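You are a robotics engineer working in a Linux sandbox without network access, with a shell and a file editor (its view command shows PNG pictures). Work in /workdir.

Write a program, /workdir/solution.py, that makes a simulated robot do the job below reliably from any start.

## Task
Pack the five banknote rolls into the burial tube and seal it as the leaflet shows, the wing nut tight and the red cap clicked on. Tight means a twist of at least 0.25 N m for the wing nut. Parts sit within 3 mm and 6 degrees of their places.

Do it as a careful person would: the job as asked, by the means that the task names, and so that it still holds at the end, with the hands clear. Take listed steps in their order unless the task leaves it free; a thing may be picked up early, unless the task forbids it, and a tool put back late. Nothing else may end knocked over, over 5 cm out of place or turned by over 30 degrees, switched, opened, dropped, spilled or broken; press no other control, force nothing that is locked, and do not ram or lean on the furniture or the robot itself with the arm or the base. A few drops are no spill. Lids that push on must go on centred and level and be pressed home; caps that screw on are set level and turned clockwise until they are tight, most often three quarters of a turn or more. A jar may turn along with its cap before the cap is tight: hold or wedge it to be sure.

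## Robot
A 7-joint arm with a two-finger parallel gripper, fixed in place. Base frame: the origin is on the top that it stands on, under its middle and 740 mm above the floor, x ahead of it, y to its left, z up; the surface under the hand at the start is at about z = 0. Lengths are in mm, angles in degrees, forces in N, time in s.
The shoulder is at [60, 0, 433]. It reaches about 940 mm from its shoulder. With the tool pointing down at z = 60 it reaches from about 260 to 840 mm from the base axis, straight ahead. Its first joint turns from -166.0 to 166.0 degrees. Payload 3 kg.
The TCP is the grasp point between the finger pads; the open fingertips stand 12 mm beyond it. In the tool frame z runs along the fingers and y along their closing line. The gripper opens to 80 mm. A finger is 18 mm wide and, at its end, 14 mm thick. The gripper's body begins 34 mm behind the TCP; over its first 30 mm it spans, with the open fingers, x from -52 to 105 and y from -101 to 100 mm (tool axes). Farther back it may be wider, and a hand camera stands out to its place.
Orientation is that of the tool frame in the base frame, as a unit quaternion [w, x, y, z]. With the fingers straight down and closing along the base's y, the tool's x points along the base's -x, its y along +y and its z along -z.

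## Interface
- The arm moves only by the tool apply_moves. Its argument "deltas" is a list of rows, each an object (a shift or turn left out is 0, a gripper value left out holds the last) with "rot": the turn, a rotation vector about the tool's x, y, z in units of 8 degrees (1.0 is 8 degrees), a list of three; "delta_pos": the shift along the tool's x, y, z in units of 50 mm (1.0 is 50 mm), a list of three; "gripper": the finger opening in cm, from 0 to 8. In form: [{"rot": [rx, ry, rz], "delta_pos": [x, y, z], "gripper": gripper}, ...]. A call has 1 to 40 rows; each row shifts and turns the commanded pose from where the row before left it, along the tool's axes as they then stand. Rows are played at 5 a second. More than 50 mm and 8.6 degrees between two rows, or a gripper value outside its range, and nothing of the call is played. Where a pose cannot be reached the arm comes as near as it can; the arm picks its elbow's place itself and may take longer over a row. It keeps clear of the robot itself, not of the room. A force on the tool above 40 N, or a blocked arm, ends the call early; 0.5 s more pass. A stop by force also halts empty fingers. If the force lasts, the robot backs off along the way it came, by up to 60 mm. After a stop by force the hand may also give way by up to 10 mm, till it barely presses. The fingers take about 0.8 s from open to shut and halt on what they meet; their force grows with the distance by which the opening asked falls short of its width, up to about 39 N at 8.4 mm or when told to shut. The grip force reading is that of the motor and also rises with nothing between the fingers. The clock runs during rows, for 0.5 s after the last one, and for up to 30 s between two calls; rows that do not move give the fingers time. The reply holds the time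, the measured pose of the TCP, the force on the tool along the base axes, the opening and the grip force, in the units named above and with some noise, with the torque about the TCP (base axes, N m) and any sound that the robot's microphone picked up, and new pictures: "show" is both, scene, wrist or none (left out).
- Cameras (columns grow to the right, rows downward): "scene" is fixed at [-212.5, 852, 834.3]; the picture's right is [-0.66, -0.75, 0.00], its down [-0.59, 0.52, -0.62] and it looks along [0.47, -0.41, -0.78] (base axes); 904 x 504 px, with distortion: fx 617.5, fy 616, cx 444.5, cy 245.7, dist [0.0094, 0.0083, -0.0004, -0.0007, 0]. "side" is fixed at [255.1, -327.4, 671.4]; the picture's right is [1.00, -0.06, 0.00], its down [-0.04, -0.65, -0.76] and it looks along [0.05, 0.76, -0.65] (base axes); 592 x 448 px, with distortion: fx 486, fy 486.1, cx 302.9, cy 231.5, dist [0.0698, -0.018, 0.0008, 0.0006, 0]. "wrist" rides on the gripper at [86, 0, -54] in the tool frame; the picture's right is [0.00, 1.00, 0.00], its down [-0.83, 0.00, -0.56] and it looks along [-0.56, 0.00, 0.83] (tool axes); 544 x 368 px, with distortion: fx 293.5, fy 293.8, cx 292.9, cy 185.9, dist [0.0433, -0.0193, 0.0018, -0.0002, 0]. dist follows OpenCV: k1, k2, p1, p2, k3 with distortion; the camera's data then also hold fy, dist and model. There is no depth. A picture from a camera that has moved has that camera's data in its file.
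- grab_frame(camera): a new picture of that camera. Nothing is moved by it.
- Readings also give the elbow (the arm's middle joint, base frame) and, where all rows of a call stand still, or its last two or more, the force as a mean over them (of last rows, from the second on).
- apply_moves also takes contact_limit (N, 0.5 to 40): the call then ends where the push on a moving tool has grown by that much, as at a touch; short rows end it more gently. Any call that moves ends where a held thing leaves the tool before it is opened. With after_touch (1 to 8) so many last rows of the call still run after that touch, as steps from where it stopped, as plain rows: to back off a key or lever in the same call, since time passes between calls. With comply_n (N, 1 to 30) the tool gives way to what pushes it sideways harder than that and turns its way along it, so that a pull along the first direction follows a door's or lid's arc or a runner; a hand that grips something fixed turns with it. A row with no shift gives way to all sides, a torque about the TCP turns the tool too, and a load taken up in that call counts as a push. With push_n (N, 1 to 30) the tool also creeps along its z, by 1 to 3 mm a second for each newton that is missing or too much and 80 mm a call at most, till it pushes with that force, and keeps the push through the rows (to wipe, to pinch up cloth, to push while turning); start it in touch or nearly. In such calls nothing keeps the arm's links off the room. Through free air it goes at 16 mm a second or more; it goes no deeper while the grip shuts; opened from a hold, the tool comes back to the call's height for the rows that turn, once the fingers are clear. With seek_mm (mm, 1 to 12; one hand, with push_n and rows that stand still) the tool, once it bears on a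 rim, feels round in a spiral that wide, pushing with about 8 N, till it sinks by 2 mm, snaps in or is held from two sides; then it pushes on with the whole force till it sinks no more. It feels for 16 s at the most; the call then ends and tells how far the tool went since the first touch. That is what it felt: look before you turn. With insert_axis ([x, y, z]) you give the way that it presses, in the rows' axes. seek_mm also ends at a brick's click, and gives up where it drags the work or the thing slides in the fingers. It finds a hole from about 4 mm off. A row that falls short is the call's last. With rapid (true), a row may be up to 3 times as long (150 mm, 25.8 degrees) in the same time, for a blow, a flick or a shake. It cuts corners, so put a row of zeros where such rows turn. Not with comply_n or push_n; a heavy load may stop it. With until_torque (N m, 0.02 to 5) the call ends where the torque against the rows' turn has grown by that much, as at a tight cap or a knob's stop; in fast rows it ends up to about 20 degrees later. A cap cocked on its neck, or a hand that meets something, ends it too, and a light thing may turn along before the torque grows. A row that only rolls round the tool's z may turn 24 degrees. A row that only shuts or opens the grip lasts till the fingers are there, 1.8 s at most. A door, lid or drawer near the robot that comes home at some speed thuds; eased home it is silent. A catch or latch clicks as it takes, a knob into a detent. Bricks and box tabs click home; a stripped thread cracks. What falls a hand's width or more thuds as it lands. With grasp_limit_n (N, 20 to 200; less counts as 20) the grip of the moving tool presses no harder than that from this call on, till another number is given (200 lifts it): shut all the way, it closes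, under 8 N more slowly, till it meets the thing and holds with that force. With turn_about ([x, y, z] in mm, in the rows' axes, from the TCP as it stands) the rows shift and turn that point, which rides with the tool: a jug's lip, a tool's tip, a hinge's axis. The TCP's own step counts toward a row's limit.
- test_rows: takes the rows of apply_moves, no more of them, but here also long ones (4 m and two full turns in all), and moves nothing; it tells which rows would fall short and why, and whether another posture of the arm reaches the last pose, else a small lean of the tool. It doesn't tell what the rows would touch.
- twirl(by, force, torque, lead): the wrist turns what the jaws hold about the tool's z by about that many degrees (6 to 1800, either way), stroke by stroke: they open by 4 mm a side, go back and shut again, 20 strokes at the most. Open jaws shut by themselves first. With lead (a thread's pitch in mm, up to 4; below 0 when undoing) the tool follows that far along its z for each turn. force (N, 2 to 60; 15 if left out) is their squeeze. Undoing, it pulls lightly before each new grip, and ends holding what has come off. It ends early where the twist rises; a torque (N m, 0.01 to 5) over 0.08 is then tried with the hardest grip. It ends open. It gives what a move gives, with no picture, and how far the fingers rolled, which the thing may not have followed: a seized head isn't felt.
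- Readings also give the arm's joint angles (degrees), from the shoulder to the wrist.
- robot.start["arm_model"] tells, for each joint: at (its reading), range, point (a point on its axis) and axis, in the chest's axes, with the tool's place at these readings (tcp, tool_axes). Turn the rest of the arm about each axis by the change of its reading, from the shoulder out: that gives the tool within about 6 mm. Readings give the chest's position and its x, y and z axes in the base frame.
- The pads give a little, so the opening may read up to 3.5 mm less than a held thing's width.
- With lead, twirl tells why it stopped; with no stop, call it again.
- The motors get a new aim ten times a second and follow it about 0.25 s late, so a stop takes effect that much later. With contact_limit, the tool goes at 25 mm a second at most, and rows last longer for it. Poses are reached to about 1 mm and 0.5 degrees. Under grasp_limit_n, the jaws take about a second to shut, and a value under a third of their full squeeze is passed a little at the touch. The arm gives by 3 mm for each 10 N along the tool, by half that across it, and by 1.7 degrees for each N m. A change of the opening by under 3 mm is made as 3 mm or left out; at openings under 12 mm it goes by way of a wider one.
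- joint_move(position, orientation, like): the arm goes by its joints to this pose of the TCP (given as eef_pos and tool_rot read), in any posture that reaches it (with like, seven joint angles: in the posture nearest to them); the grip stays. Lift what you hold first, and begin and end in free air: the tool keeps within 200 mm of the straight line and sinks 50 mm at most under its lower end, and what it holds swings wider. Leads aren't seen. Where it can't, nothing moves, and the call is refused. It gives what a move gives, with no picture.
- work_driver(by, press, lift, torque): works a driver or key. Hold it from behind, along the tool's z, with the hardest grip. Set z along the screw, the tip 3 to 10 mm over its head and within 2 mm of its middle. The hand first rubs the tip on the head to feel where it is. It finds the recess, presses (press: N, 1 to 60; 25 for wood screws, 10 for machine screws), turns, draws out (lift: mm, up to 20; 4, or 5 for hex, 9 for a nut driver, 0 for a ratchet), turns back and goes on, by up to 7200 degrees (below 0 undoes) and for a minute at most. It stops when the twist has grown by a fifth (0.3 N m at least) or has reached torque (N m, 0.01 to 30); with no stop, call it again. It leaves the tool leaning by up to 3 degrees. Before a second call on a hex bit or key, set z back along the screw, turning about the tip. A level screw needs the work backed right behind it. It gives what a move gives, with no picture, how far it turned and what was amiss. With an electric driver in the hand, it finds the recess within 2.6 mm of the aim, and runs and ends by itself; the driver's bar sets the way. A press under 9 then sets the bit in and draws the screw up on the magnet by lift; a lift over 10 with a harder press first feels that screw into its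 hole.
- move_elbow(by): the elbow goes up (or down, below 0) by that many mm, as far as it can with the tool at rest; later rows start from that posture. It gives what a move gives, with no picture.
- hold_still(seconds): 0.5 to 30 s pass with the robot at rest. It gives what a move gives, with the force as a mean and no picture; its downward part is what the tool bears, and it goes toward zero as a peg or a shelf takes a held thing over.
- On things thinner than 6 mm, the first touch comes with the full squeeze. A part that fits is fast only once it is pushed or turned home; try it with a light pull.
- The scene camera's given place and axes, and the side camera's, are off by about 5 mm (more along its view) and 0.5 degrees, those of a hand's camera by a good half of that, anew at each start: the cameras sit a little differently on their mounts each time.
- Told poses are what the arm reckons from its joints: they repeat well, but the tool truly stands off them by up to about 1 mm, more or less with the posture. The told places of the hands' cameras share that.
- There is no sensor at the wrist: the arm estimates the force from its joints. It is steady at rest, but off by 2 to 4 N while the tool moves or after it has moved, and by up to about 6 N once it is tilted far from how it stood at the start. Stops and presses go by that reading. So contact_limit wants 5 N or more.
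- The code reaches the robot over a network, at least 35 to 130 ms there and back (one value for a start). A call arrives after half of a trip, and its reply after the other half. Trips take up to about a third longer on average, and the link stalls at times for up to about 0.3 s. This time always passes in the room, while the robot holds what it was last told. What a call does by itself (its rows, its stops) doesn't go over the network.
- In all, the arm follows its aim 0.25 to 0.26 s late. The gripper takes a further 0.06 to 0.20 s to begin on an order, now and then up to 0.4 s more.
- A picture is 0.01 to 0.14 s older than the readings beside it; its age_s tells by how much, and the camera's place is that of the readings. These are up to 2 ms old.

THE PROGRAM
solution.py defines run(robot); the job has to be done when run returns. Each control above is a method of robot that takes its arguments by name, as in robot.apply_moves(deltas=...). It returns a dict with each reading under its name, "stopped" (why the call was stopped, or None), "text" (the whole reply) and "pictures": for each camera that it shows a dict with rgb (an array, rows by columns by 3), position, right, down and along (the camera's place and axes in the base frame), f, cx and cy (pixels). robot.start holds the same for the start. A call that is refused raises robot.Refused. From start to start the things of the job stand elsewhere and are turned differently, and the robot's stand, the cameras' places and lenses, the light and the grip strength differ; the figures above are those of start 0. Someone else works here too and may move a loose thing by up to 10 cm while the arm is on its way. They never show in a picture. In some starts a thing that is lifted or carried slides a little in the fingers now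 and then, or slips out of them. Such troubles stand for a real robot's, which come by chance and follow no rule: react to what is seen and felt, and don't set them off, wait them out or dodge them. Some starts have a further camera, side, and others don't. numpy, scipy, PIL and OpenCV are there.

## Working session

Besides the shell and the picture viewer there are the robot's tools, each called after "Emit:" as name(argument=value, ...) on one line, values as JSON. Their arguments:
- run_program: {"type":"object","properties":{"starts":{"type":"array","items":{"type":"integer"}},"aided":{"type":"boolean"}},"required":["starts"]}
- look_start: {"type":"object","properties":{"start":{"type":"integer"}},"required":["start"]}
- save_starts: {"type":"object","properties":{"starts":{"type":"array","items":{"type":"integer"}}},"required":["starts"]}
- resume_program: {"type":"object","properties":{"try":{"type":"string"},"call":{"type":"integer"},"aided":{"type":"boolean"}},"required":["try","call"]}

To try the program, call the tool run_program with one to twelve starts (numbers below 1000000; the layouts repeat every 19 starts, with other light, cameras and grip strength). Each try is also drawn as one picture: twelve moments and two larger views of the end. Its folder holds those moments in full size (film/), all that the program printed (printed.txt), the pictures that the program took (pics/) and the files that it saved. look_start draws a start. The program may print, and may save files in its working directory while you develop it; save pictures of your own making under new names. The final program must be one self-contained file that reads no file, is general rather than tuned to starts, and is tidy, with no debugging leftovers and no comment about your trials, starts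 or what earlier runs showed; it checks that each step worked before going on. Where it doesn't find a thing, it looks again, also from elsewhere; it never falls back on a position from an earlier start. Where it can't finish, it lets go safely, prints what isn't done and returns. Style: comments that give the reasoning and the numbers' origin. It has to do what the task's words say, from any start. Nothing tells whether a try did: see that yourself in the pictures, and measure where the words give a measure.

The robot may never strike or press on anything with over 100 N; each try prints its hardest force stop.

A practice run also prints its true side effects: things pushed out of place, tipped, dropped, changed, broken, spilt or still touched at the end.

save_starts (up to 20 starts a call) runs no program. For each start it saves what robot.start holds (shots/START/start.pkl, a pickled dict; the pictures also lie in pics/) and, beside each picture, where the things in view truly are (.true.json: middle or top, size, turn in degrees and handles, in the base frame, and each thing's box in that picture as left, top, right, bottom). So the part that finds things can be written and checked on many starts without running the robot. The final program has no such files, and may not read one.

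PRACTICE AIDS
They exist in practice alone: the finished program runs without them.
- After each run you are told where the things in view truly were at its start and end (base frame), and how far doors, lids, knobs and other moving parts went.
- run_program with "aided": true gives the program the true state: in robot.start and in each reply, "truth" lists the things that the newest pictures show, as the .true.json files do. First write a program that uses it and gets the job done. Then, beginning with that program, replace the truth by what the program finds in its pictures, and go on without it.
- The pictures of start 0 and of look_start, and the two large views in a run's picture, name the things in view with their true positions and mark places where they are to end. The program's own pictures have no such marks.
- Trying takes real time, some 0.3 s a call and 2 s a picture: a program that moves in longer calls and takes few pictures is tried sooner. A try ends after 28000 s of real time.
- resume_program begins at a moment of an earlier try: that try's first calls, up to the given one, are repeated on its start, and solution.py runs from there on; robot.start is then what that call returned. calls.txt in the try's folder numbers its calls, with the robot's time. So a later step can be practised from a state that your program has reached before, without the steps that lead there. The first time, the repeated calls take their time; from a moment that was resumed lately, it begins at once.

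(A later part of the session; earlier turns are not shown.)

```bash
cd /workdir; cat src/c_arm.py src/d_eye.py
```

```text
# ---------------------------------------------------------------------------------------------
# The robot's body. Lengths and ranges are those of robot.start["arm_model"] with all joints at 0;
# the joints turn about z and y by turns.

SHOULDER = np.array([60.0, 0.0, 433.0])
LINKS = np.array([[0, 0, 0], [0, 0, 0], [0, 0, 316], [82.5, 0, 0], [-82.5, 0, 384], [0, 0, 0],
                  [-88, 0, 207]], float)
RANGES = np.array([[-164, 164], [-99, 99], [-164, 164], [6, 174], [-164, 164], [-33, 179],
                   [-209, 119]], float)

# The stand: plate, column and camera mast. Then the arm's own foot.
STAND = Thing(Shape([box((-210, 153), (-130, 215), (66, 101)), Tube(95, 0, 70),
                     Tube(38, 100, 1500, at=(-160, 170))], 40), np.eye(4))
TRUNK = Thing(Shape([Tube(76, 100, 250, at=(60, 0)), box((-100, 60), (-95, 95), (100, 235)),
                     Tube(66, 250, 400, at=(60, 0))]), np.eye(4))

# Balls that cover the links: (joint, x, y, z, radius) in the frame behind that joint.
BALLS = np.array([
    (0, 0, -68, 0, 60), (0, 0, 0, 0, 62), (0, 0, 68, 0, 60), (0, 0, -35, -65, 60),
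    (1, 0, 35, 65, 60), (1, 0, 0, 135, 60), (2, 0, 0, -110, 60), (2, 25, 20, -55, 60),
    (3, 0, 58, 0, 56), (3, 0, 0, 0, 58), (3, 0, -58, 0, 56), (3, -50, -25, 50, 60),
    (4, 0, 0, -275, 60), (4, 0, 10, -220, 60), (4, 0, 48, -175, 48), (4, 0, 75, -130, 42),
    (4, 0, 85, -90, 42), (4, 0, 85, -48, 46), (4, 0, 80, 0, 53), (4, 0, 35, 0, 55),
    (5, 0, -8, 0, 53), (5, -45, 0, 0, 52), (5, -88, 0, -40, 49), (5, -88, 0, -5, 49),
    (5, -88, 0, 35, 48), (6, 0, 0, -135, 49), (6, 16, -62, -124, 29), (6, -16, -62, -124, 29),
    (6, 0, 62, -113, 16), (6, 0, 90, -113, 16),
    (6, 0, -72, -68, 42), (6, 0, 0, -68, 42), (6, 0, 72, -68, 42), (6, 92, 0, -66, 24),
    (6, -38, 0, -62, 26), (6, 0, 45, -10, 24), (6, 0, -45, -10, 24)], float)
UPPER_ARM, FOREARM, WRIST, HAND = slice(0, 8), slice(8, 17), slice(17, 30), slice(30, None)


def lattice(block, pitch):
    """Points all over a block of eight corners that are listed as by box()."""
    c = block.corners.reshape(2, 2, 2, 3)
    counts = [int(np.ceil(norm(np.diff(c, axis=k), axis=-1).max() / pitch)) + 1 for k in range(3)]
    weights = [np.c_[np.linspace(1, 0, n), np.linspace(0, 1, n)] for n in counts]
    outer = np.ones(counts, bool)
    outer[1:-1, 1:-1, 1:-1] = False
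    return np.einsum("ia,jb,kc,abcd->ijkd", *weights, c)[outer]


def fingers(opening):
    """Tip, slanting shank and root of both fingers, in the tool frame."""
    pieces = [((-9, 9), [(0, 12), (0, -3.5), (14, 12), (14, -3.5)]),
              ((-10, 10), [(6, -3.5), (15, -24), (15.5, -3.5), (31, -24)]),
              ((-10.5, 10.5), [(12, -24), (12, -34), (31, -24), (31, -34)])]
    return [Block([(x, side * (opening / 2 + out), z) for x in xs for out, z in outline])
            for side in (1, -1) for xs, outline in pieces]


# The palm, the box on its back, the camera and its stalk.
HAND_BODY = np.concatenate([lattice(block, 7.5) for block in (
    Block([(s * x, y, z) for s in (-1, 1) for y in (-101, 101) for x, z in ((19, -34), (27, -104))]),
    box((-52, -24), (-16, 16), (-82, -42)),
    prism([(73, -64), (99, -47), (86, -86), (112, -68)], (-14, 14)),
    prism([(24, -102), (24, -87), (84, -81), (78, -68)], (-6, 6)))])


@lru_cache(maxsize=None)
def finger_points(opening):
    return np.concatenate([lattice(block, 5.0) for block in fingers(opening)])


def hand_points(opening):
    return np.concatenate([HAND_BODY, finger_points(round(opening * 2) / 2)])


def frames(q):
    """The poses behind the seven joints, the last being the tool's; q may hold many postures."""
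    q = np.asarray(q, float)
    out = np.zeros(q.shape + (4, 4))
    place, R = SHOULDER, np.eye(3)
    for i in range(7):
        place, R = place + R @ LINKS[i], R @ spin(1 if i % 2 else 2, q[..., i])
        out[..., i, :3, :3], out[..., i, :3, 3], out[..., i, 3, 3] = R, place, 1
    return out


def headroom(q):
    """Degrees left to each joint. The elbow's lower end is the straight arm, at 27 degrees."""
    low = np.maximum(RANGES[:, 0], [-999, -999, -999, 27, -999, -999, -999])
    return np.minimum(q - low, RANGES[:, 1] - q)


def postures(T):
    """All postures that reach a tool pose, found in closed form for each angle of the last joint:
    that fixes the wrist's middle, whose distance gives the elbow, and so on inward."""
    q7 = np.arange(*RANGES[6], 1.5)
    F6 = T[:3, :3] @ spin(2, -q7)
    wrist = T[:3, 3] - F6 @ LINKS[6] - SHOULDER
    upper, lower = LINKS[2] + LINKS[3], LINKS[4]
    cosine = ((wrist ** 2).sum(1) - upper @ upper - lower @ lower) / (2 * norm(upper) * norm(lower))
    found = []
    with np.errstate(invalid="ignore"):
        q4 = np.degrees(np.arccos(cosine) + np.arccos(unit(upper) @ unit(lower)))
        in4, in6 = spin(1, -q4) @ upper + lower, np.einsum("nji,nj->ni", F6, wrist)
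        roll = np.degrees(np.arcsin(-in6[:, 1] / in4[:, 0]))
        for q5 in (roll, wrap(180 - roll)):
            q6 = np.arctan2(in4[:, 0] * np.cos(np.radians(q5)), in4[:, 2]) - np.arctan2(in6[:, 0], in6[:, 2])
            q6 = wrap(np.degrees(q6) - RANGES[5].mean()) + RANGES[5].mean()
            F3 = F6 @ spin(1, -q6) @ spin(2, -q5) @ spin(1, -q4)
            for s in (1, -1):
                shoulder = np.degrees([np.arctan2(s * F3[:, 1, 2], s * F3[:, 0, 2]), s * np.arccos(F3[:, 2, 2]),
                                       np.arctan2(s * F3[:, 2, 1], -s * F3[:, 2, 0])])
                found.append(np.c_[shoulder.T, q4, q5, q6, q7])
        found = np.concatenate(found)
        return found[(headroom(found) > 3).all(1)]


def follow(q, path):
    """The postures that rows along a path lead to: the arm takes the least joint motion."""
    trail = [q]
    scale = np.array([0.003] * 3 + [1.0] * 3)      # brings mm and radians to a like size
    for T in path:
        for _ in range(2):
            F = frames(q)
            axes = np.where((np.arange(7) % 2)[:, None], F[..., :3, 1], F[..., :3, 2])
            tool = F[:, 6]
            J = np.concatenate([np.cross(axes, tool[:, None, :3, 3] - F[..., :3, 3]), axes], -1) * scale
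            error = np.c_[T[:3, 3] - tool[:, :3, 3], np.cross(tool[:, :3, :3], T[:3, :3], axis=-2).sum(-1) / 2]
            weights = np.linalg.solve(np.swapaxes(J, 1, 2) @ J + 1e-5 * np.eye(6), (error * scale)[..., None])
            q = q + np.degrees(J @ weights)[..., 0]
        trail.append(q)
    return np.stack(trail, 1)


def arm_gap(q, things):
    """The least gap of the arm's links to the things and to the robot itself."""
    F = frames(q)[..., BALLS[:, 0].astype(int), :, :]
    P, r = np.einsum("...ij,...j->...i", F[..., :3, :3], BALLS[:, 1:4]) + F[..., :3, 3], BALLS[:, 4]
    links, outer = slice(4, HAND.start), slice(WRIST.start, None)
    least = np.minimum(gap(P[..., links, :], things, r[links]), gap(P[..., outer, :], [TRUNK], r[outer]))
    for a, b in ((UPPER_ARM, outer), (FOREARM, HAND)):
        apart = norm(P[..., a, None, :] - P[..., None, b, :], axis=-1) - r[a, None] - r[b]
        least = np.minimum(least, apart.min((-1, -2)))
    return least


def strain(q):
    """How awkward a posture is: joints near their ends, the elbow or wrist swung out."""
    return (0.25 * (np.clip(16 - headroom(q), 0, None) ** 2).sum(-1)
            + 0.25 * np.abs(q[..., 2]) + 0.15 * np.abs(q[..., 4]))


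def journey(a, b):
    """The effort of a joint move, in degrees; the last joint alone does little harm."""
    return norm((b - a) * [1, 1, 1, 1, 0.8, 0.8, 0.5], axis=-1)


ARM_MARGIN = 10.0       # the balls are generous, so the true gap is wider


def best_posture(path, things, near):
    """The cost and the postures along a path of tool poses, or None where the arm can't make it.
    The path begins at its tightest pose; rows retrace it the same way in both directions."""
    q = postures(path[0])
    if not len(q):
        return None
    q = q[np.argsort(strain(q) + 0.2 * journey(near, q))]
    _, first = np.unique((q / 14).round(), axis=0, return_index=True)
    steps = [T for A, B in zip(path, path[1:]) for T in between(A, B, 20, 10)]
    trails = follow(q[np.sort(first)[:40]], steps)
    arrives = norm(frames(trails[:, -1])[:, 6, :3, 3] - path[-1][:3, 3], axis=1) < 1
    trails = trails[arrives & (headroom(trails).min((1, 2)) > 3)]
    if not len(trails):
        return None
    clear = arm_gap(trails, things).min(1)
    cost = strain(trails).max(1) + 0.2 * journey(near, trails[:, -1]) + 2 * np.clip(25 - clear, 0, None)
    cost[clear < ARM_MARGIN] = np.inf
    best = cost.argmin()
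    return (cost[best], trails[best]) if np.isfinite(cost[best]) else None


def route(start, goal, things, points):
    """Postures to pass so that joint moves from start to goal keep the arm and the points (the
    hand and its load, in the tool frame) clear: straight, or by way of one or two postures out of
    a cloud that lies above the straight way."""
    def room(q):
        tool = put(frames(q)[..., 6, :, :], points)
        return np.minimum(gap(tool, things + [TRUNK]), arm_gap(q, things) + 12)

    margin = min(22.0, room(np.array([start, goal])).min() - 2)

    def free(a, b):
        way = np.linspace(a, b, int(np.abs(b - a).max() / 2.5) + 2)
        return all(room(part).min() >= margin for part in (way[::6], way))

    if free(start, goal):
        return [goal]
    cloud = np.concatenate([follow(q[None], between(T, raised(T, 280), 20, 10))[0, 2::3]
                            for q in np.linspace(start, goal, 5) for T in [frames(q)[6]]])
    random = np.random.default_rng(0)
    for spread in (0, 12, 25, 40):
        stops = np.repeat(cloud, 3, axis=0) + random.normal(0, spread, (3 * len(cloud), 7)) if spread else cloud
        stops = stops[(headroom(stops).min(1) > 4) & (room(stops) > margin)]
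        firsts, lasts = ([i for i, q in enumerate(stops) if free(end, q)] for end in (start, goal))

        def length(pair):       # each stop costs time too
            a, b = stops[list(pair)]
            return journey(start, a) + journey(a, b) + journey(b, goal) + 25 * (pair[0] != pair[1])

        for i, j in sorted(itertools.product(firsts, lasts), key=length)[:60]:
            if i == j or free(stops[i], stops[j]):
                return [stops[i], goal] if i == j else [stops[i], stops[j], goal]
    raise Trouble("no clear way for the arm")


def straight_legs(a, b):
    """A joint move in legs that joint_move takes as they are: it allows 200 mm of bulge and
    50 mm of sag."""
    P = frames(np.linspace(a, b, 15))[:, 6, :3, 3]
    bulge = norm(P - np.linspace(P[0], P[-1], 15), axis=1).max()
    if bulge < 150 and P[:, 2].min() > min(P[0, 2], P[-1, 2]) - 30:
        return [b]
    return straight_legs(a, (a + b) / 2) + straight_legs((a + b) / 2, b)


class Arm:
    """The robot's controls in the base frame. Rows count from the commanded pose, kept in aim."""

    def __init__(self, robot):
        self.robot = robot
        self.note(robot.start)
        self.aim = self.tool

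    def note(self, reply):
        w, x, y, z = reply["tool_rot"]
        self.reply, self.width = reply, reply["width"]
        self.tool = pose(Rotation.from_quat([x, y, z, w]).as_matrix(), reply["eef_pos"])
        self.q, self.force = np.array(reply["joint angles"]), np.array(reply["force"])
        return reply

    def astray(self):
        """Poses are reached to 1 mm and 0.5 degrees; more means a load or a lost aim."""
        return norm(self.tool[:3, 3] - self.aim[:3, 3]) > 1.6 or norm(twist(self.tool, self.aim)) > 0.9

    def move(self, *targets, speed=200.0, sweep=8.0, opening=None, rest=0, loaded=False, **options):
        """Straight lines through the targets at speed mm/s; a target may be a pair (pose, speed).
        Returns why the call was stopped, or None. Unless loaded, a lost aim is taken anew."""
        if not loaded and self.astray():
            self.aim = self.tool
        path = [self.aim]
        for target in targets:
            T, pace = target if isinstance(target, tuple) else (target, speed)
            path += between(path[-1], T, pace / 5, sweep)
        rows = [{"rot": (twist(A, B) / 8).tolist(), "delta_pos": (put(inv(A), B[:3, 3]) / 50).tolist()}
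                for A, B in zip(path, path[1:])] + [{} for _ in range(rest)]
        if opening is not None:
            rows[0]["gripper"] = float(np.clip(opening, 0, 80)) / 10
        show = options.pop("show", None)
        for first in range(0, len(rows), 40):
            extra = {"show": show} if show and first + 40 >= len(rows) else {}
            reply = self.note(self.robot.apply_moves(deltas=rows[first:first + 40], **options, **extra))
            if reply["stopped"]:
                self.aim = self.tool
                return reply["stopped"]
        self.aim = path[-1]
        return None

    def glide(self, *targets, **options):
        """A move through free air, which has to arrive."""
        stopped = self.move(*targets, **options)
        if stopped or norm(self.tool[:3, 3] - self.aim[:3, 3]) > 5:
            raise Trouble(f"the hand did not arrive ({stopped})")

    def grip(self, opening, **options):
        self.move(opening=opening, rest=1, loaded=True, **options)

    def travel(self, goal, things, points):
        """Go to a posture by the joints, round the things."""
        for stop in route(self.q, goal, things, points):
            for q in straight_legs(self.q, stop):
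                T = frames(q)[6]
                x, y, z, w = Rotation.from_matrix(T[:3, :3]).as_quat().tolist()
                try:
                    reply = self.robot.joint_move(position=T[:3, 3].tolist(), orientation=[w, x, y, z], like=q.tolist())
                except self.robot.Refused as refusal:
                    raise Trouble(f"the arm refused a move ({refusal})") from None
                self.note(reply)
                self.aim = self.tool if reply["stopped"] else T
                if reply["stopped"]:
                    raise Trouble(f"the arm was stopped on its way ({reply['stopped']})")



# ---------------------------------------------------------------------------------------------
# Pictures

def sample(image, uv, method=cv2.INTER_LINEAR):
    """An image's values at any array of pixel places."""
    flat = uv.reshape(-1, 2).astype(np.float32)
    rows = np.resize(flat, (len(flat) // 1024 + 1, 1024, 2))       # remap wants a 2-D map
    out = cv2.remap(image, rows, None, method, borderMode=cv2.BORDER_REPLICATE)
    return out.reshape((-1,) + image.shape[2:])[:len(flat)].reshape(uv.shape[:-1] + image.shape[2:])


def blur(image, sigma):
    return cv2.GaussianBlur(image, (0, 0), sigma)


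class View:
    """A picture with its camera. T is the camera's pose: the told one, corrected by mount."""

    def __init__(self, picture, mount=np.eye(4)):
        u, _, v = np.linalg.svd(np.array([picture[k] for k in ("right", "down", "along")], float).T)
        self.told = pose(u @ v, picture["position"])
        self.T = self.told @ mount
        self.focal = np.array([picture["f"], picture.get("fy", picture["f"])])
        self.centre = np.array([picture["cx"], picture["cy"]])
        self.dist = np.array(picture.get("dist", np.zeros(5)), float)
        self.rgb = np.asarray(picture["rgb"], np.float32)
        self.size = np.array(self.rgb.shape[1::-1])
        self.clear = np.pad(np.ones(self.size[::-1] - 6, np.uint8), 3)

    @property
    def eye(self):
        return self.T[:3, 3]

    def pixels(self, P):
        """Pixel places of points; those behind the camera land outside the picture."""
        C = (P - self.eye) @ self.T[:3, :3]
        depth = np.maximum(C[..., 2], 1e-3)
        x, y = C[..., 0] / depth, C[..., 1] / depth
        k1, k2, p1, p2, k3 = self.dist
        r = np.minimum(x * x + y * y, 1.6)      # beyond the corners the lens formula folds back
        g = 1 + r * (k1 + r * (k2 + r * k3)) + 2 * np.clip(p1 * y + p2 * x, -0.1, 0.1)
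        return np.stack([x * g + p2 * r, y * g + p1 * r], -1) * self.focal + self.centre

    def sees(self, uv, mask=None):
        u, v = np.moveaxis(np.clip(uv + 0.5, 0, self.size - 1).astype(int), -1, 0)
        return (self.clear if mask is None else mask)[v, u] > 0

    def ground(self, uv, z):
        """Where the rays of pixels meet the level z; far away if they don't."""
        if not len(uv):
            return np.zeros((0, 3))
        flat = cv2.undistortPoints(((uv - self.centre) / self.focal).reshape(-1, 1, 2), np.eye(3), self.dist)[:, 0]
        rays = np.c_[flat, np.ones(len(flat))] @ self.T[:3, :3].T
        return self.eye + rays * ((z - self.eye[2]) / np.minimum(rays[:, 2:], -1e-3))

    def without(self, bodies, margin):
        """The mask of clear pixels, less the outlines of these sets of points and a margin."""
        mask = self.clear.copy()
        for points in bodies:
            points = points[(points - self.eye) @ self.T[:3, 2] > 5]
            if len(points):
                hull = cv2.convexHull(self.pixels(points).clip(-3000, 3000).round().astype(np.int32))
                cv2.fillConvexPoly(mask, hull, 0)
                cv2.polylines(mask, [hull], True, 0, 2 * margin)
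        return mask

    @cached_property
    def smooth(self):
        """The picture with its grain eased, scaled so that steps count alike in light and shade."""
        return blur(self.rgb, 0.7) / np.sqrt(blur(self.rgb.mean(2), 12) + 10)[..., None]

    @cached_property
    def slopes(self):
        """Each pixel's edge as a complex number: its strength, in units of the grain, and twice the
        angle of its normal, so that light-on-dark and dark-on-light are the same."""
        g = cv2.Sobel(self.smooth, -1, 1, 0) + 1j * cv2.Sobel(self.smooth, -1, 0, 1)
        doubled = (g * g).sum(2)
        strength = np.sqrt(np.abs(doubled)) + 1e-6
        return doubled / strength / max(np.median(strength), 0.5)

    @cached_property
    def grain(self):
        return max(np.median(norm(self.smooth[:, 1:] - self.smooth[:, :-1], axis=2)), 0.1)

    def field(self, sigma):
        """The edges levelled to 0..1 against their neighbourhood and spread by sigma pixels."""
        strength = np.abs(self.slopes).astype(np.float32)
        level = self.slopes / (np.maximum(cv2.dilate(strength, np.ones((3, 3))), strength) + 3)
        return blur(np.dstack([level.real, level.imag]).astype(np.float32), sigma) * max(1, 0.9 * sigma)

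    @cached_property
    def fields(self):
        return {"fine": self.field(0.4), "coarse": self.field(1.6)}

    @cached_property
    def edgels(self):
        """The pixels on the crests of edges, and the edges' directions there."""
        strength = np.abs(self.slopes).astype(np.float32)
        v, u = np.nonzero((strength > 4) & (self.clear > 0))
        uv, half = np.c_[u, v].astype(float), np.angle(self.slopes[v, u]) / 2
        normal = np.c_[np.cos(half), np.sin(half)]
        crest = strength[v, u] >= np.maximum(sample(strength, uv + normal), sample(strength, uv - normal))
        return uv[crest], normal[crest] @ [[0, 1], [-1, 0]]

    @cached_property
    def tints(self):
        """Masks of the kit's colours, from log(red / green) and log(blue / green) after the
        picture's own greys are set to 0. The bounds lie halfway from grey to each colour."""
        log = np.log(blur(self.rgb, 0.9) + 4)
        a, b = log[..., 0] - log[..., 1], log[..., 2] - log[..., 1]
        grey = np.hypot(a + 0.05, b + 0.15) < 0.17      # the room's light is a little yellow
        if grey.mean() > 0.03:
            a, b = a - np.median(a[grey]), b - np.median(b[grey])
        lit = self.rgb.max(2) > 25
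        red = (a > 0.5) & (b > -0.35 * a)
        masks = {"green": (blur(a, 1.2) < -0.13) & (b < 0), "blue": (a < -0.1) & (b > 0.18),
                 "orange": (a > 0.16) & (b < 0.03) & ~red, "red": red}
        return {name: (mask & lit).astype(np.float32) for name, mask in masks.items()}

    def likeness(self, P, T, grade):
        """How well the picture's edges run along model edges: about 0 by chance, up to 1."""
        uv = self.pixels(P)
        d = unit(self.pixels(P + T * 0.2) - uv)
        edge = sample(self.fields[grade], uv)
        seen = self.sees(uv)
        return seen * (edge[..., 0] * (d[..., 1] ** 2 - d[..., 0] ** 2) - 2 * edge[..., 1] * d[..., 0] * d[..., 1]), seen

    def outline(self, thing, others):
        """The thing's edge points and tangents that this picture can show, and their share of all."""
        P, T = thing.shape.outline(put(inv(thing.T), self.eye))
        P, T = put(thing.T, P), T @ thing.T[:3, :3].T
        keep = self.sees(self.pixels(P))
        keep[keep] = ~hidden(P[keep], self.eye, others)
        return P[keep], T[keep], keep.mean()

    def sightings(self, thing, others, reach):
        """For the thing's edge points: the point, how many pixels its image moves across the edge
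        for each mm along the base axes, and how far off (up to reach) the picture's edge is."""
        P, T, _ = self.outline(thing, others)
        uv, side = self.pixels(P), unit(np.cross(P - self.eye, T))
        along = unit(self.pixels(P + T * 0.1) - uv)
        across = along @ [[0, 1], [-1, 0]]
        gain = side * ((self.pixels(P + side * 0.1) - uv) * across).sum(1, keepdims=True) / 0.1
        s = np.arange(-reach - 1, reach + 1.01, 0.5)
        line = uv[:, None] + across[:, None] * s[:, None]
        profile = sum(sample(self.smooth, line + k * along[:, None], cv2.INTER_CUBIC) for k in (-1.3, 0, 1.3)) / 3
        step = norm(profile[:, 2:] - profile[:, :-2], axis=2)
        before, here, after, s = step[:, :-2], step[:, 1:-1], step[:, 2:], s[2:-2]
        merit = here * (here >= before) * (here >= after) * np.exp(-0.85 * (s / reach) ** 2)
        best = np.arange(len(P)), merit.argmax(1)
        before, here, after = before[best], here[best], after[best]
        offset = s[best[1]] + 0.25 * (before - after) / np.minimum(before - 2 * here + after, -1e-6)
        found = (merit[best] > 0) & (here > 1.6 * self.grain)
        return P[found], gain[found], offset[found]


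def motion(x, centre):
    """A small shift and turn (six numbers) about a centre."""
    return shift(x[:3]) @ about(centre, turn(x[3:]))


def levers(P, gain, centre):
    """Pixels of offset for each of the six numbers of a motion about the centre."""
    return np.c_[gain, np.radians(np.cross(P - centre, gain))]


def robust_step(J, offsets, reach, so_far):
    """The step that best explains the offsets, in units of each unknown's expected size. Stray
    edges are weighted down; errors of neighbouring points are alike, so each counts as 0.7 px."""
    step = np.zeros(J.shape[1])
    for _ in range(4):
        weights = 2 / (1 + ((offsets - J @ step) / (reach / 4)) ** 2)
        step = np.linalg.solve(J.T @ (J * weights[:, None]) + np.eye(len(step)), J.T @ (weights * offsets) - so_far)
    return step


def correction(things, views, others, slack, reaches=(5, 3.5, 2.5, 2, 1.5), axes=np.eye(3)):
    """The motion that brings things, moved as one, onto their edges in the views. slack is how
    far the first of them may be off: three shifts and three turns, along the given axes."""
    basis, total, moved = np.kron(np.eye(2), axes) * slack, np.zeros(6), np.eye(4)
    for reach in reaches:
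        now = [thing.moved(moved) for thing in things]
        P, gain, offsets = joined(view.sightings(thing, others + [t for t in now if t is not thing], reach)
                                  for view in views for thing in now)
        step = robust_step(levers(P, gain, now[0].middle) @ basis, offsets, reach, total)
        total += step
        moved = motion(basis @ step, now[0].middle) @ moved
    return moved


def fit(thing, *arguments, **options):
    return thing.moved(correction([thing], *arguments, **options))


def evidence(thing, views, others):
    """The mean likeness of the thing's visible edges, and how many whole sights that rests on."""
    total = sights = 0.0
    for view in views:
        P, T, share = view.outline(thing, others)
        if len(P):
            total, sights = total + share * view.likeness(P, T, "fine")[0].mean(), sights + share
    return total / (sights + 0.1), sights
```

```bash
cd /workdir; cat src/e_find.py src/f_bench.py
```

```text
# ---------------------------------------------------------------------------------------------
# Finding things in pictures

def level_grid(xs, ys, z=0.0):
    return np.stack(np.broadcast_arrays(xs[None], ys[:, None], z), -1).astype(float)


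def rough_board(views):
    """The board's pose to about a centimetre: the rectangle of its size that holds most of the
    green seen on the table, and has least green round it."""
    steps = np.arange(-1100, 1101, 8.0)
    grid = level_grid(steps, steps, BOARD_TOP)
    green = np.max([sample(v.tints["green"], uv) * v.sees(uv) for v in views for uv in [v.pixels(grid)]], axis=0)
    green[norm(grid, axis=2) > 1050] = 0
    window, found = level_grid(*[np.arange(-400, 401, 8.0)] * 2), []
    for yaw in range(-90, 90, 3):
        outside = (np.abs((window @ spin(2, yaw))[..., :2]) - BOARD_HALF + 6).max(2)
        kernel = np.clip(-outside / 8, -1, 1) * (outside < 40)
        kernel += 0.3 * np.clip(-outside / 150, 0, 1)       # of equals, take the centred one
        fitness = cv2.filter2D(green, -1, kernel, borderType=cv2.BORDER_CONSTANT)
        found.append((fitness.max(), yaw, grid.reshape(-1, 3)[fitness.argmax()] * [1, 1, 0]))
    fitness, yaw, place = max(found, key=lambda f: f[0])
    if fitness < 250:       # under a tenth of the board
        return None
    outward = spin(2, yaw)[:, 0] @ (place - SHOULDER) > 0
    return pose(spin(2, yaw if outward else yaw + 180), place)


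def best_motion(thing, motions, views, others, grade="coarse"):
    """Of many small motions, the one that lays the thing's outline best on the views' edges (and
    its body on its colour). Returns the merit and the moved thing."""
    merit = np.zeros(len(motions))
    for view in views:
        P, T, share = view.outline(thing, others)
        if len(P):
            every = max(1, len(P) // 70)
            P, T = put(motions, P[::every]), T[::every] @ np.swapaxes(motions[:, :3, :3], 1, 2)
            merit += share * view.likeness(P, T, grade)[0].mean(1)
            if thing.shape.tint:
                uv = view.pixels(0.8 * P + 0.2 * put(motions, thing.middle[None]))
                merit += share * sample(view.tints[thing.shape.tint], uv).mean(1)
    return merit.max(), thing.moved(motions[merit.argmax()])


def slides(T, xs, ys, yaws=(0,)):
    """Motions in the plane of pose T."""
    return T @ np.array([pose(spin(2, a), (x, y, 0)) for a in yaws for x in xs for y in ys]) @ inv(T)


def shakes(centre, slack, axes=np.eye(3)):
    """Motions about a centre that fill a cloud of the given size; the first is none at all."""
    x = np.random.default_rng(1).normal(size=(400, 6)) * slack * np.linspace(0, 1, 400)[:, None] ** 0.3
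    x, motions = x @ np.kron(np.eye(2), axes).T, np.tile(np.eye(4), (len(x), 1, 1))
    motions[:, :3, :3], motions[:, :3, 3] = Rotation.from_rotvec(x[:, 3:], degrees=True).as_matrix(), x[:, :3]
    return about(centre, motions)


def calibrate(views, board, others):
    """The true mount of the hand camera and the pose of the board, fitted together to the board's
    fixed edges in views from different sides. Returns both and the edges' median miss in pixels."""
    # What is told is off by about 3 mm and 0.3 degrees for the camera, and the arm adds its own
    # error of under a millimetre to each view. The board lies flat on the table.
    slack = np.r_[[3, 3, 3, 0.4, 0.4, 0.4], [20, 20, 0.5, 0.05, 0.05, 3], [0.3, 0.3, 0.3, 0.03, 0.03, 0.03] * len(views)]
    total = np.zeros(len(slack))
    for reach in (7, 5, 4, 3, 2.5, 2, 1.5, 1.5):
        x = (total * slack).reshape(-1, 6)
        mount, place = motion(x[0], 0 * Z), motion(x[1], board[:3, 3]) @ board
        marks = [Thing(BOARD, place), Thing(FITTINGS, place), Thing(FOOT, place @ shift(FOOT_PLACE))]
        rows = []
        for k, view in enumerate(views):
            view.T = view.told @ mount @ motion(x[2 + k], 0 * Z)
            P, gain, offsets = joined(view.sightings(m, others + [o for o in marks if o is not m], reach) for m in marks)
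            J = np.zeros((len(P), len(slack) // 6, 6))
            J[:, 0] = J[:, 2 + k] = -levers(P, gain, view.eye) @ np.kron(np.eye(2), view.T[:3, :3])
            J[:, 1] = levers(P, gain, place[:3, 3])
            rows.append((J.reshape(len(P), -1) * slack, offsets))
        J, offsets = joined(rows)
        total += robust_step(J, offsets, reach, total)
    for view in views:
        view.T = view.told @ mount
    return mount, place, np.median(np.abs(offsets))


def tipped(tilt, toward=90):
    """The turn that tips z by so many degrees toward a heading."""
    return spin(2, toward) @ spin(1, tilt) @ spin(2, -toward)


def turned(attitudes, step, period=360):
    return [spin(2, yaw) @ R for R in attitudes for yaw in range(0, period, step)]


# The ways each part can rest: flat, propped on the board's edge (up to about 30 degrees), on its
# side, and for the nut also on its wing tips and the rim of its hub.
UPRIGHT = [np.eye(3)]
ATTITUDES = {"carrier": turned(UPRIGHT, 8, 72), "roll": UPRIGHT + turned([tipped(90)], 10, 180),
             "washer": UPRIGHT + turned([tipped(25)], 45), "cap": UPRIGHT + turned([tipped(90)], 15),
             "nut": turned(UPRIGHT + [tipped(27, toward) for toward in range(0, 360, 45)], 12, 180)
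             + turned([tipped(90), tipped(126)], 12)}

# Circles (height, radius) on the tops of the grey parts.
CIRCLES = {"ring": [(6, 58), (6, 52)], "pipe": [(110, 55), (110, 52)], "lid": [(16, 58), (31.5, 20.5)],
           "carrier": [(4, 50.5), (48, 8)], "washer": [(9, 15), (9, 4.4)]}


class Region:
    """The part of the table that a search covers, in cells of 2 mm: a rectangle round pose T."""
    CELL = 2.0

    def __init__(self, T, half_x, half_y):
        self.T, self.half = T, np.array([half_x, half_y])
        self.grid = put(T, level_grid(*(np.arange(-h, h, self.CELL) for h in self.half)))

    def count(self, P, weights, spread):
        """The weights summed near each cell."""
        cells = ((put(inv(self.T), P)[:, :2] + self.half) / self.CELL).round().astype(int)
        inside = ((cells >= 0) & (cells < self.grid.shape[1::-1])).all(1)
        sums = np.zeros(self.grid.shape[:2])
        np.add.at(sums, (cells[inside, 1], cells[inside, 0]), weights[inside])
        return blur(sums, spread / self.CELL)

    def peaks(self, merit, count):
        top = (merit == cv2.dilate(merit, np.ones((9, 9)))) & (merit > max(0.15 * merit.max(), 1e-6))
        return self.grid[top][np.argsort(-merit[top])[:count]]


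def clues(shape, views, masks, region, levels):
    """Places worth a closer search: patches of the part's colour, middles of its circles, or for
    the nut, spots where edges of many directions meet. masks leave out what is known already."""
    if shape.tint:
        places = []
        for height, spread in ((12, 14), (55, 8)) if shape.name == "roll" else ((8, shape.radius / 2),):
            colour = sights = 0.5
            for view, mask in zip(views, masks):
                uv = view.pixels(region.grid + Z * (height + np.mean(levels)))
                seen = view.sees(uv, mask)
                colour, sights = colour + seen * sample(view.tints[shape.tint], uv), sights + seen
            merit = blur((colour - 0.5) / sights, spread / region.CELL)
            places += list(region.peaks(merit * (merit > 0.1), 5))
        return places
    merits = []
    for level in levels:
        merit = 0
        for (view, mask), (height, radius) in itertools.product(zip(views, masks), CIRCLES.get(shape.name, [(10, 0)])):
            uv, along = (a[view.sees(view.edgels[0], mask)] for a in view.edgels)
            P = view.ground(uv, level + height)
            step = view.ground(uv + along, level + height) - P
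            length, out = np.minimum(norm(step, axis=1), 3), np.cross(Z, unit(step))
            if radius:
                merit += sum(region.count(P + side * radius * out, length / radius ** 0.5, 2.5) for side in (1, -1))
            else:
                doubled = (out[:, 0] + 1j * out[:, 1]) ** 2
                merit += region.count(P, length, 7) - np.hypot(*(region.count(P, length * part, 7)
                                                                 for part in (doubled.real, doubled.imag)))
        merits.append(merit)
    return list(region.peaks(np.max(merits, axis=0), 6))


def colouring(thing, views, others):
    """The share of the thing's body that shows its colour."""
    inside = thing.middle + 0.7 * (thing.skin - thing.middle)
    shown = [sample(view.tints[thing.shape.tint], uv)[view.sees(uv) & ~hidden(inside, view.eye, others, 1.5)]
             for view in views for uv in [view.pixels(inside)]]
    return sum(s.sum() for s in shown) / (sum(len(s) for s in shown) + 1)


def merit_of(thing, views, others):
    """How surely the views show the thing there: its edges, and its colour if it has one."""
    return evidence(thing, views, others)[0] * (colouring(thing, views, others) ** 2 if thing.shape.tint else 1)


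def pose_near(shape, place, level, views, others):
    """The best fit of a shape that rests at about this place, whichever way up, and its merit."""
    steps = np.arange(-12, 13, 3) if shape.name in ("roll", "nut") else np.arange(-6, 7, 2)
    motions, matches, fits = slides(np.eye(4), steps, steps), [], []
    views = [view for view in views if view.sees(view.pixels(place + Z * level))] or views
    for R in ATTITUDES.get(shape.name, UPRIGHT):
        T = pose(R, (place - R @ shape.middle) * [1, 1, 0] + Z * (level - (shape.skin @ R[2]).min()))
        matches.append(best_motion(Thing(shape, T), motions, views, others))
    for _, thing in sorted(matches, key=lambda m: -m[0])[:6 if shape.name == "nut" else 3]:
        if shape.radius < 30:       # edges of small parts lie close together and would mislead the fit
            for size in (1.5, 1, 0.5):
                thing = best_motion(thing, shakes(thing.middle, size * np.array([1, 1, 1, 4, 4, 4])), views, others, "fine")[1]
            fits.append(fit(thing, views, others, [3, 3, 3, 8, 8, 8], (1.5, 1.5)))
        else:
            fits.append(fit(thing, views, others, [6, 6, 3, 4, 4, 15], (5, 3.5, 2.5, 1.5)))
    return max(((merit_of(thing, views, others), thing) for thing in fits), key=lambda f: f[0])


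# ---------------------------------------------------------------------------------------------
# The bench: what is where, and the looks that keep this up to date

# Joint moves keep above this layer, so they clear even things that were moved unseen: with the
# route's margin it is as high as the pipe, the tallest loose thing.
LOW_LAYER = Thing(Shape([box((-1500, 1500), (-1500, 1500), (-300, 102))], 500), np.eye(4))
TRAVEL_HEIGHT = 135.0

# The parts, easiest to find first, so that each masks its edges for the harder ones.
KIT = ["pipe", "lid", "carrier", "ring", "puck"] + ["roll"] * 5 + ["cap", "washer", "nut"]

# The least merit of a find: between that of true finds (0.4 to 0.7, less for the nut and the thin
# ring) and that of the best chance match.
SURE = {"lid": 0.36, "washer": 0.32, "pipe": 0.33, "carrier": 0.3, "ring": 0.27, "nut": 0.27}


def sure(name):
    return SURE.get(name, 0.2)


class Bench:
    def __init__(self, robot):
        self.robot, self.arm = robot, Arm(robot)
        self.mount = np.eye(4)
        self.camera = inv(self.arm.tool) @ View(robot.start["pictures"]["wrist"]).told
        self.loose, self.built = [], []
        self.held = None        # the thing in the hand, posed in the tool frame

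    def lay_out(self, board):
        self.board, self.table = Thing(BOARD, board), Thing(TABLE, np.eye(4))
        self.frame, self.fittings, self.walls = (Thing(s, board) for s in (FRAME, FITTINGS, WALLS))
        self.foot = Thing(FOOT, board @ shift(FOOT_PLACE))
        self.leaflet = Thing(LEAFLET, board @ shift(LEAFLET_PLACE))
        self.heading = heading_of(board[:, 0])

    def things(self, *but):
        every = [self.table, self.board, self.frame, self.fittings, self.walls, self.foot, self.leaflet, STAND]
        return [t for t in every + self.built + self.loose if not any(t is b for b in but)]

    def screens(self, *but):
        """What may hide a part from the camera."""
        load = [self.held.moved(self.arm.tool)] if self.held else []
        return self.things(self.table, self.board, self.frame, self.walls, *but) + load

    def level(self, place):
        return BOARD_TOP if (np.abs(put(inv(self.board.T), place)[:2]) < BOARD_HALF).all() else 0.0

    def body(self):
        """Points all over the hand and its load, in the tool frame."""
        return np.concatenate([hand_points(self.arm.width)[::3]] + ([self.held.skin] if self.held else []))

    def replace(self, old, new):
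        self.loose = [t for t in self.loose if t is not old] + [new]
        return new

    # -- Looking

    def travel(self, q):
        self.arm.travel(q, self.things() + [LOW_LAYER], self.body())

    def look(self, **options):
        """A picture from the hand at rest, without the fingers."""
        self.arm.move(rest=1, loaded=True, show="wrist", **options)
        view = View(self.arm.reply["pictures"]["wrist"], self.mount)
        view.clear = view.without([put(self.arm.tool, block.corners) for block in fingers(self.arm.width)], 2)
        return view

    def look_at(self, target, distance, facing=None, period=360, lean=34, care=0.8):
        """A picture from that far off a point, heading near facing and leaning near lean (34 looks
        straight down) as far as the arm can. care is the cost of a degree of heading."""
        things, points, options = self.things() + [LOW_LAYER], self.body(), []
        for heading, slant in itertools.product(range(0, 360, 15), (0, 12, 24, 40)):
            T = stance(heading, lean - slant)
            eye = T @ self.camera
            T = shift(target - eye[:3, 2] * distance - eye[:3, 3]) @ T
            T = raised(T, max(0, TRAVEL_HEIGHT - put(T, points)[:, 2].min()))
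            cost = slant + (0 if facing is None else care * abs(wrap(heading - facing, period)))
            cost += 60 * hidden(target[None] + 10 * Z, put(T, self.camera[:3, 3]), [STAND, TRUNK, self.leaflet])[0]
            options.append((cost + 0.05 * norm(twist(self.arm.tool, T)), T))
        best = (np.inf, None)
        for cost, T in sorted(options, key=lambda o: o[0]):
            if cost < best[0] and gap(put(T, points), things + [TRUNK]) > 25:
                found = best_posture([T], things, self.arm.q)
                if found and cost + found[0] < best[0]:
                    best = cost + found[0], found[1][-1]
        if best[1] is None:
            raise Trouble("no place to look from")
        self.travel(best[1])
        return self.look()

    def sweep(self, x=0.0, facing=0.0):
        """Pictures from above all along the board, each overlapping half of the last."""
        ys = np.linspace(-380, 380, 5) * (-1 if put(inv(self.board.T), self.arm.tool[:3, 3])[1] > 0 else 1)
        views = []
        for y in ys:
            try:
                views.append(self.look_at(put(self.board.T, [x, y, 0]), 420, self.heading + facing, 180))
            except Trouble as trouble:
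                print(f"One place was not looked at: {trouble}.")
        return views

    def survey(self):
        """Find the board, calibrate the hand camera on it, and find the leaflet and the parts."""
        views = [View(picture) for picture in self.robot.start["pictures"].values()]
        for bearing in (0, -50, 50, -100, 100, None):
            board = rough_board(views)
            if board is not None:
                break
            if bearing is None:
                raise Trouble("the green board is nowhere to be seen")
            self.lay_out(shift([5000, 0, 0]))       # nothing is known: only the stand is in the way
            views.append(self.look_at(SHOULDER * [1, 1, 0] + spin(2, bearing) @ X * 380, 520))
        for _ in range(3):
            self.lay_out(board)
            views = self.sweep()
            board = rough_board(views)
            if board is None:
                break
            steps = np.arange(-21, 22, 3)
            board = best_motion(Thing(BOARD, board), slides(board, steps, steps, np.arange(-3, 3.1, 0.75)), views, [])[1].T
            self.lay_out(board)
            self.find_leaflet(views)
            # Views from three sides tell the camera's own offset from the board's.
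            views += [self.look_at(self.foot.middle - 40 * Z, 290, self.heading + side, lean=22) for side in (-90, 0, 90)]
            self.mount, board, miss = calibrate(views, board, [STAND])
            self.lay_out(board)
            if miss < 0.5 and evidence(self.frame, views, [])[0] > 0.3:
                self.find_leaflet(views)
                self.foot = fit(self.foot, views[-3:], [], [0.6, 0.6, 0, 0, 0, 0], (2, 1.5))
                self.stock(views)
                return
        raise Trouble("the board and the foot could not be made out")

    def find_leaflet(self, views):
        motions = slides(self.leaflet.T, range(-12, 40, 4), range(-110, 111, 4), range(-8, 9, 2))
        self.leaflet = fit(best_motion(self.leaflet, motions, views, [])[1], views, [], [5, 5, 0, 0, 0, 2])

    # -- Finding

    def search(self, name, views, near=None, but=()):
        """Candidates (merit, thing) for a part that is not among the known ones, best first."""
        shape, others = SHAPES[name], self.screens(*but)
        region = Region(self.board.T, 340, 560) if near is None else Region(shift(near * [1, 1, 0]), 150, 150)
        bodies = [t.skin for t in others if t is not self.fittings and t is not STAND]
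        if name in ("nut", "washer"):
            bodies += [put(self.board.T, joined(s.creases(20))[0]) for s in FITTINGS.solids + FRAME.solids]
        masks, found = [view.without(bodies, 3) for view in views], []
        for place in clues(shape, views, masks, region, (14, 6) if name == "ring" else (8, 0)):
            if np.abs(put(inv(self.board.T), place)[1]) < 570 and gap(place[None] + 20 * Z, [self.walls]) > 0:
                merit, thing = pose_near(shape, place, self.level(place) + 3 * (name == "ring"), views, others)
                solid = [t for t in others if t is not self.fittings or name in ("nut", "washer")]
                if gap(thing.middle[None], solid) > 5 and gap(thing.skin, solid) > -4:
                    found.append((merit, self.settled(thing, views, others)))
        return sorted(found, key=lambda f: -f[0])

    def settled(self, thing, views, others):
        """A thing that is nearly flat on the board, the table or the rails, made to rest there:
        that is surer than the pictures' idea of its height and tilt."""
        tilt, up = tilt_of(thing.T), thing.T[:3, 2]
        for rest in {"nut": (0, 90), "roll": (0, 90, 180), "cap": (0, 90, 180)}.get(thing.name, (0, 180)):
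            flat = np.sin(np.radians(rest)) * unit(up * [1, 1, 0]) + np.cos(np.radians(rest)) * Z
            trial = thing.moved(about(thing.middle, swing(up, flat)))
            for level in (0, BOARD_TOP) + (14,) * (thing.name == "ring"):
                drop = trial.skin[:, 2].min() - level - (self.board.T[2, 3] if level else 0)
                if abs(tilt - rest) < (9 if thing.shape.radius < 30 else 4) and abs(drop) < 3:
                    return fit(trial.moved(shift(-Z * drop)), views, others, [2, 2, 0, 0, 0, 4], (2, 1.5))
        return thing

    def stock(self, views):
        """Take stock of all loose parts anew."""
        self.loose, wanted = [], list(KIT)
        for thing in self.built:
            wanted.remove(thing.name)
        for name in dict.fromkeys(wanted):
            count = wanted.count(name)
            for _ in range(min(count, 3)):
                for merit, thing in self.search(name, views) if count else ():
                    # The small parts are only guesses for now; they get a close look in their turn.
                    least = sure(name) * (0.5 if thing.shape.radius < 30 else 1)
                    if count and merit > least and gap(thing.skin, self.loose) > -4 and gap(thing.middle[None], self.loose) > 5:
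                        self.loose.append(thing)
                        count -= 1

    def review(self, view, *but):
        """Someone may have moved a thing: look nearby for those that this picture should show
        and does not."""
        for thing in [t for t in self.loose if t not in but]:
            others = self.screens(thing)
            if evidence(thing, [view], others)[1] > 0.75 and merit_of(thing, [view], others) < 0.5 * sure(thing.name):
                merit, found = (self.search(thing.name, [view], thing.middle, [thing]) or [(0, None)])[0]
                if merit > sure(thing.name):
                    self.replace(thing, found)
```

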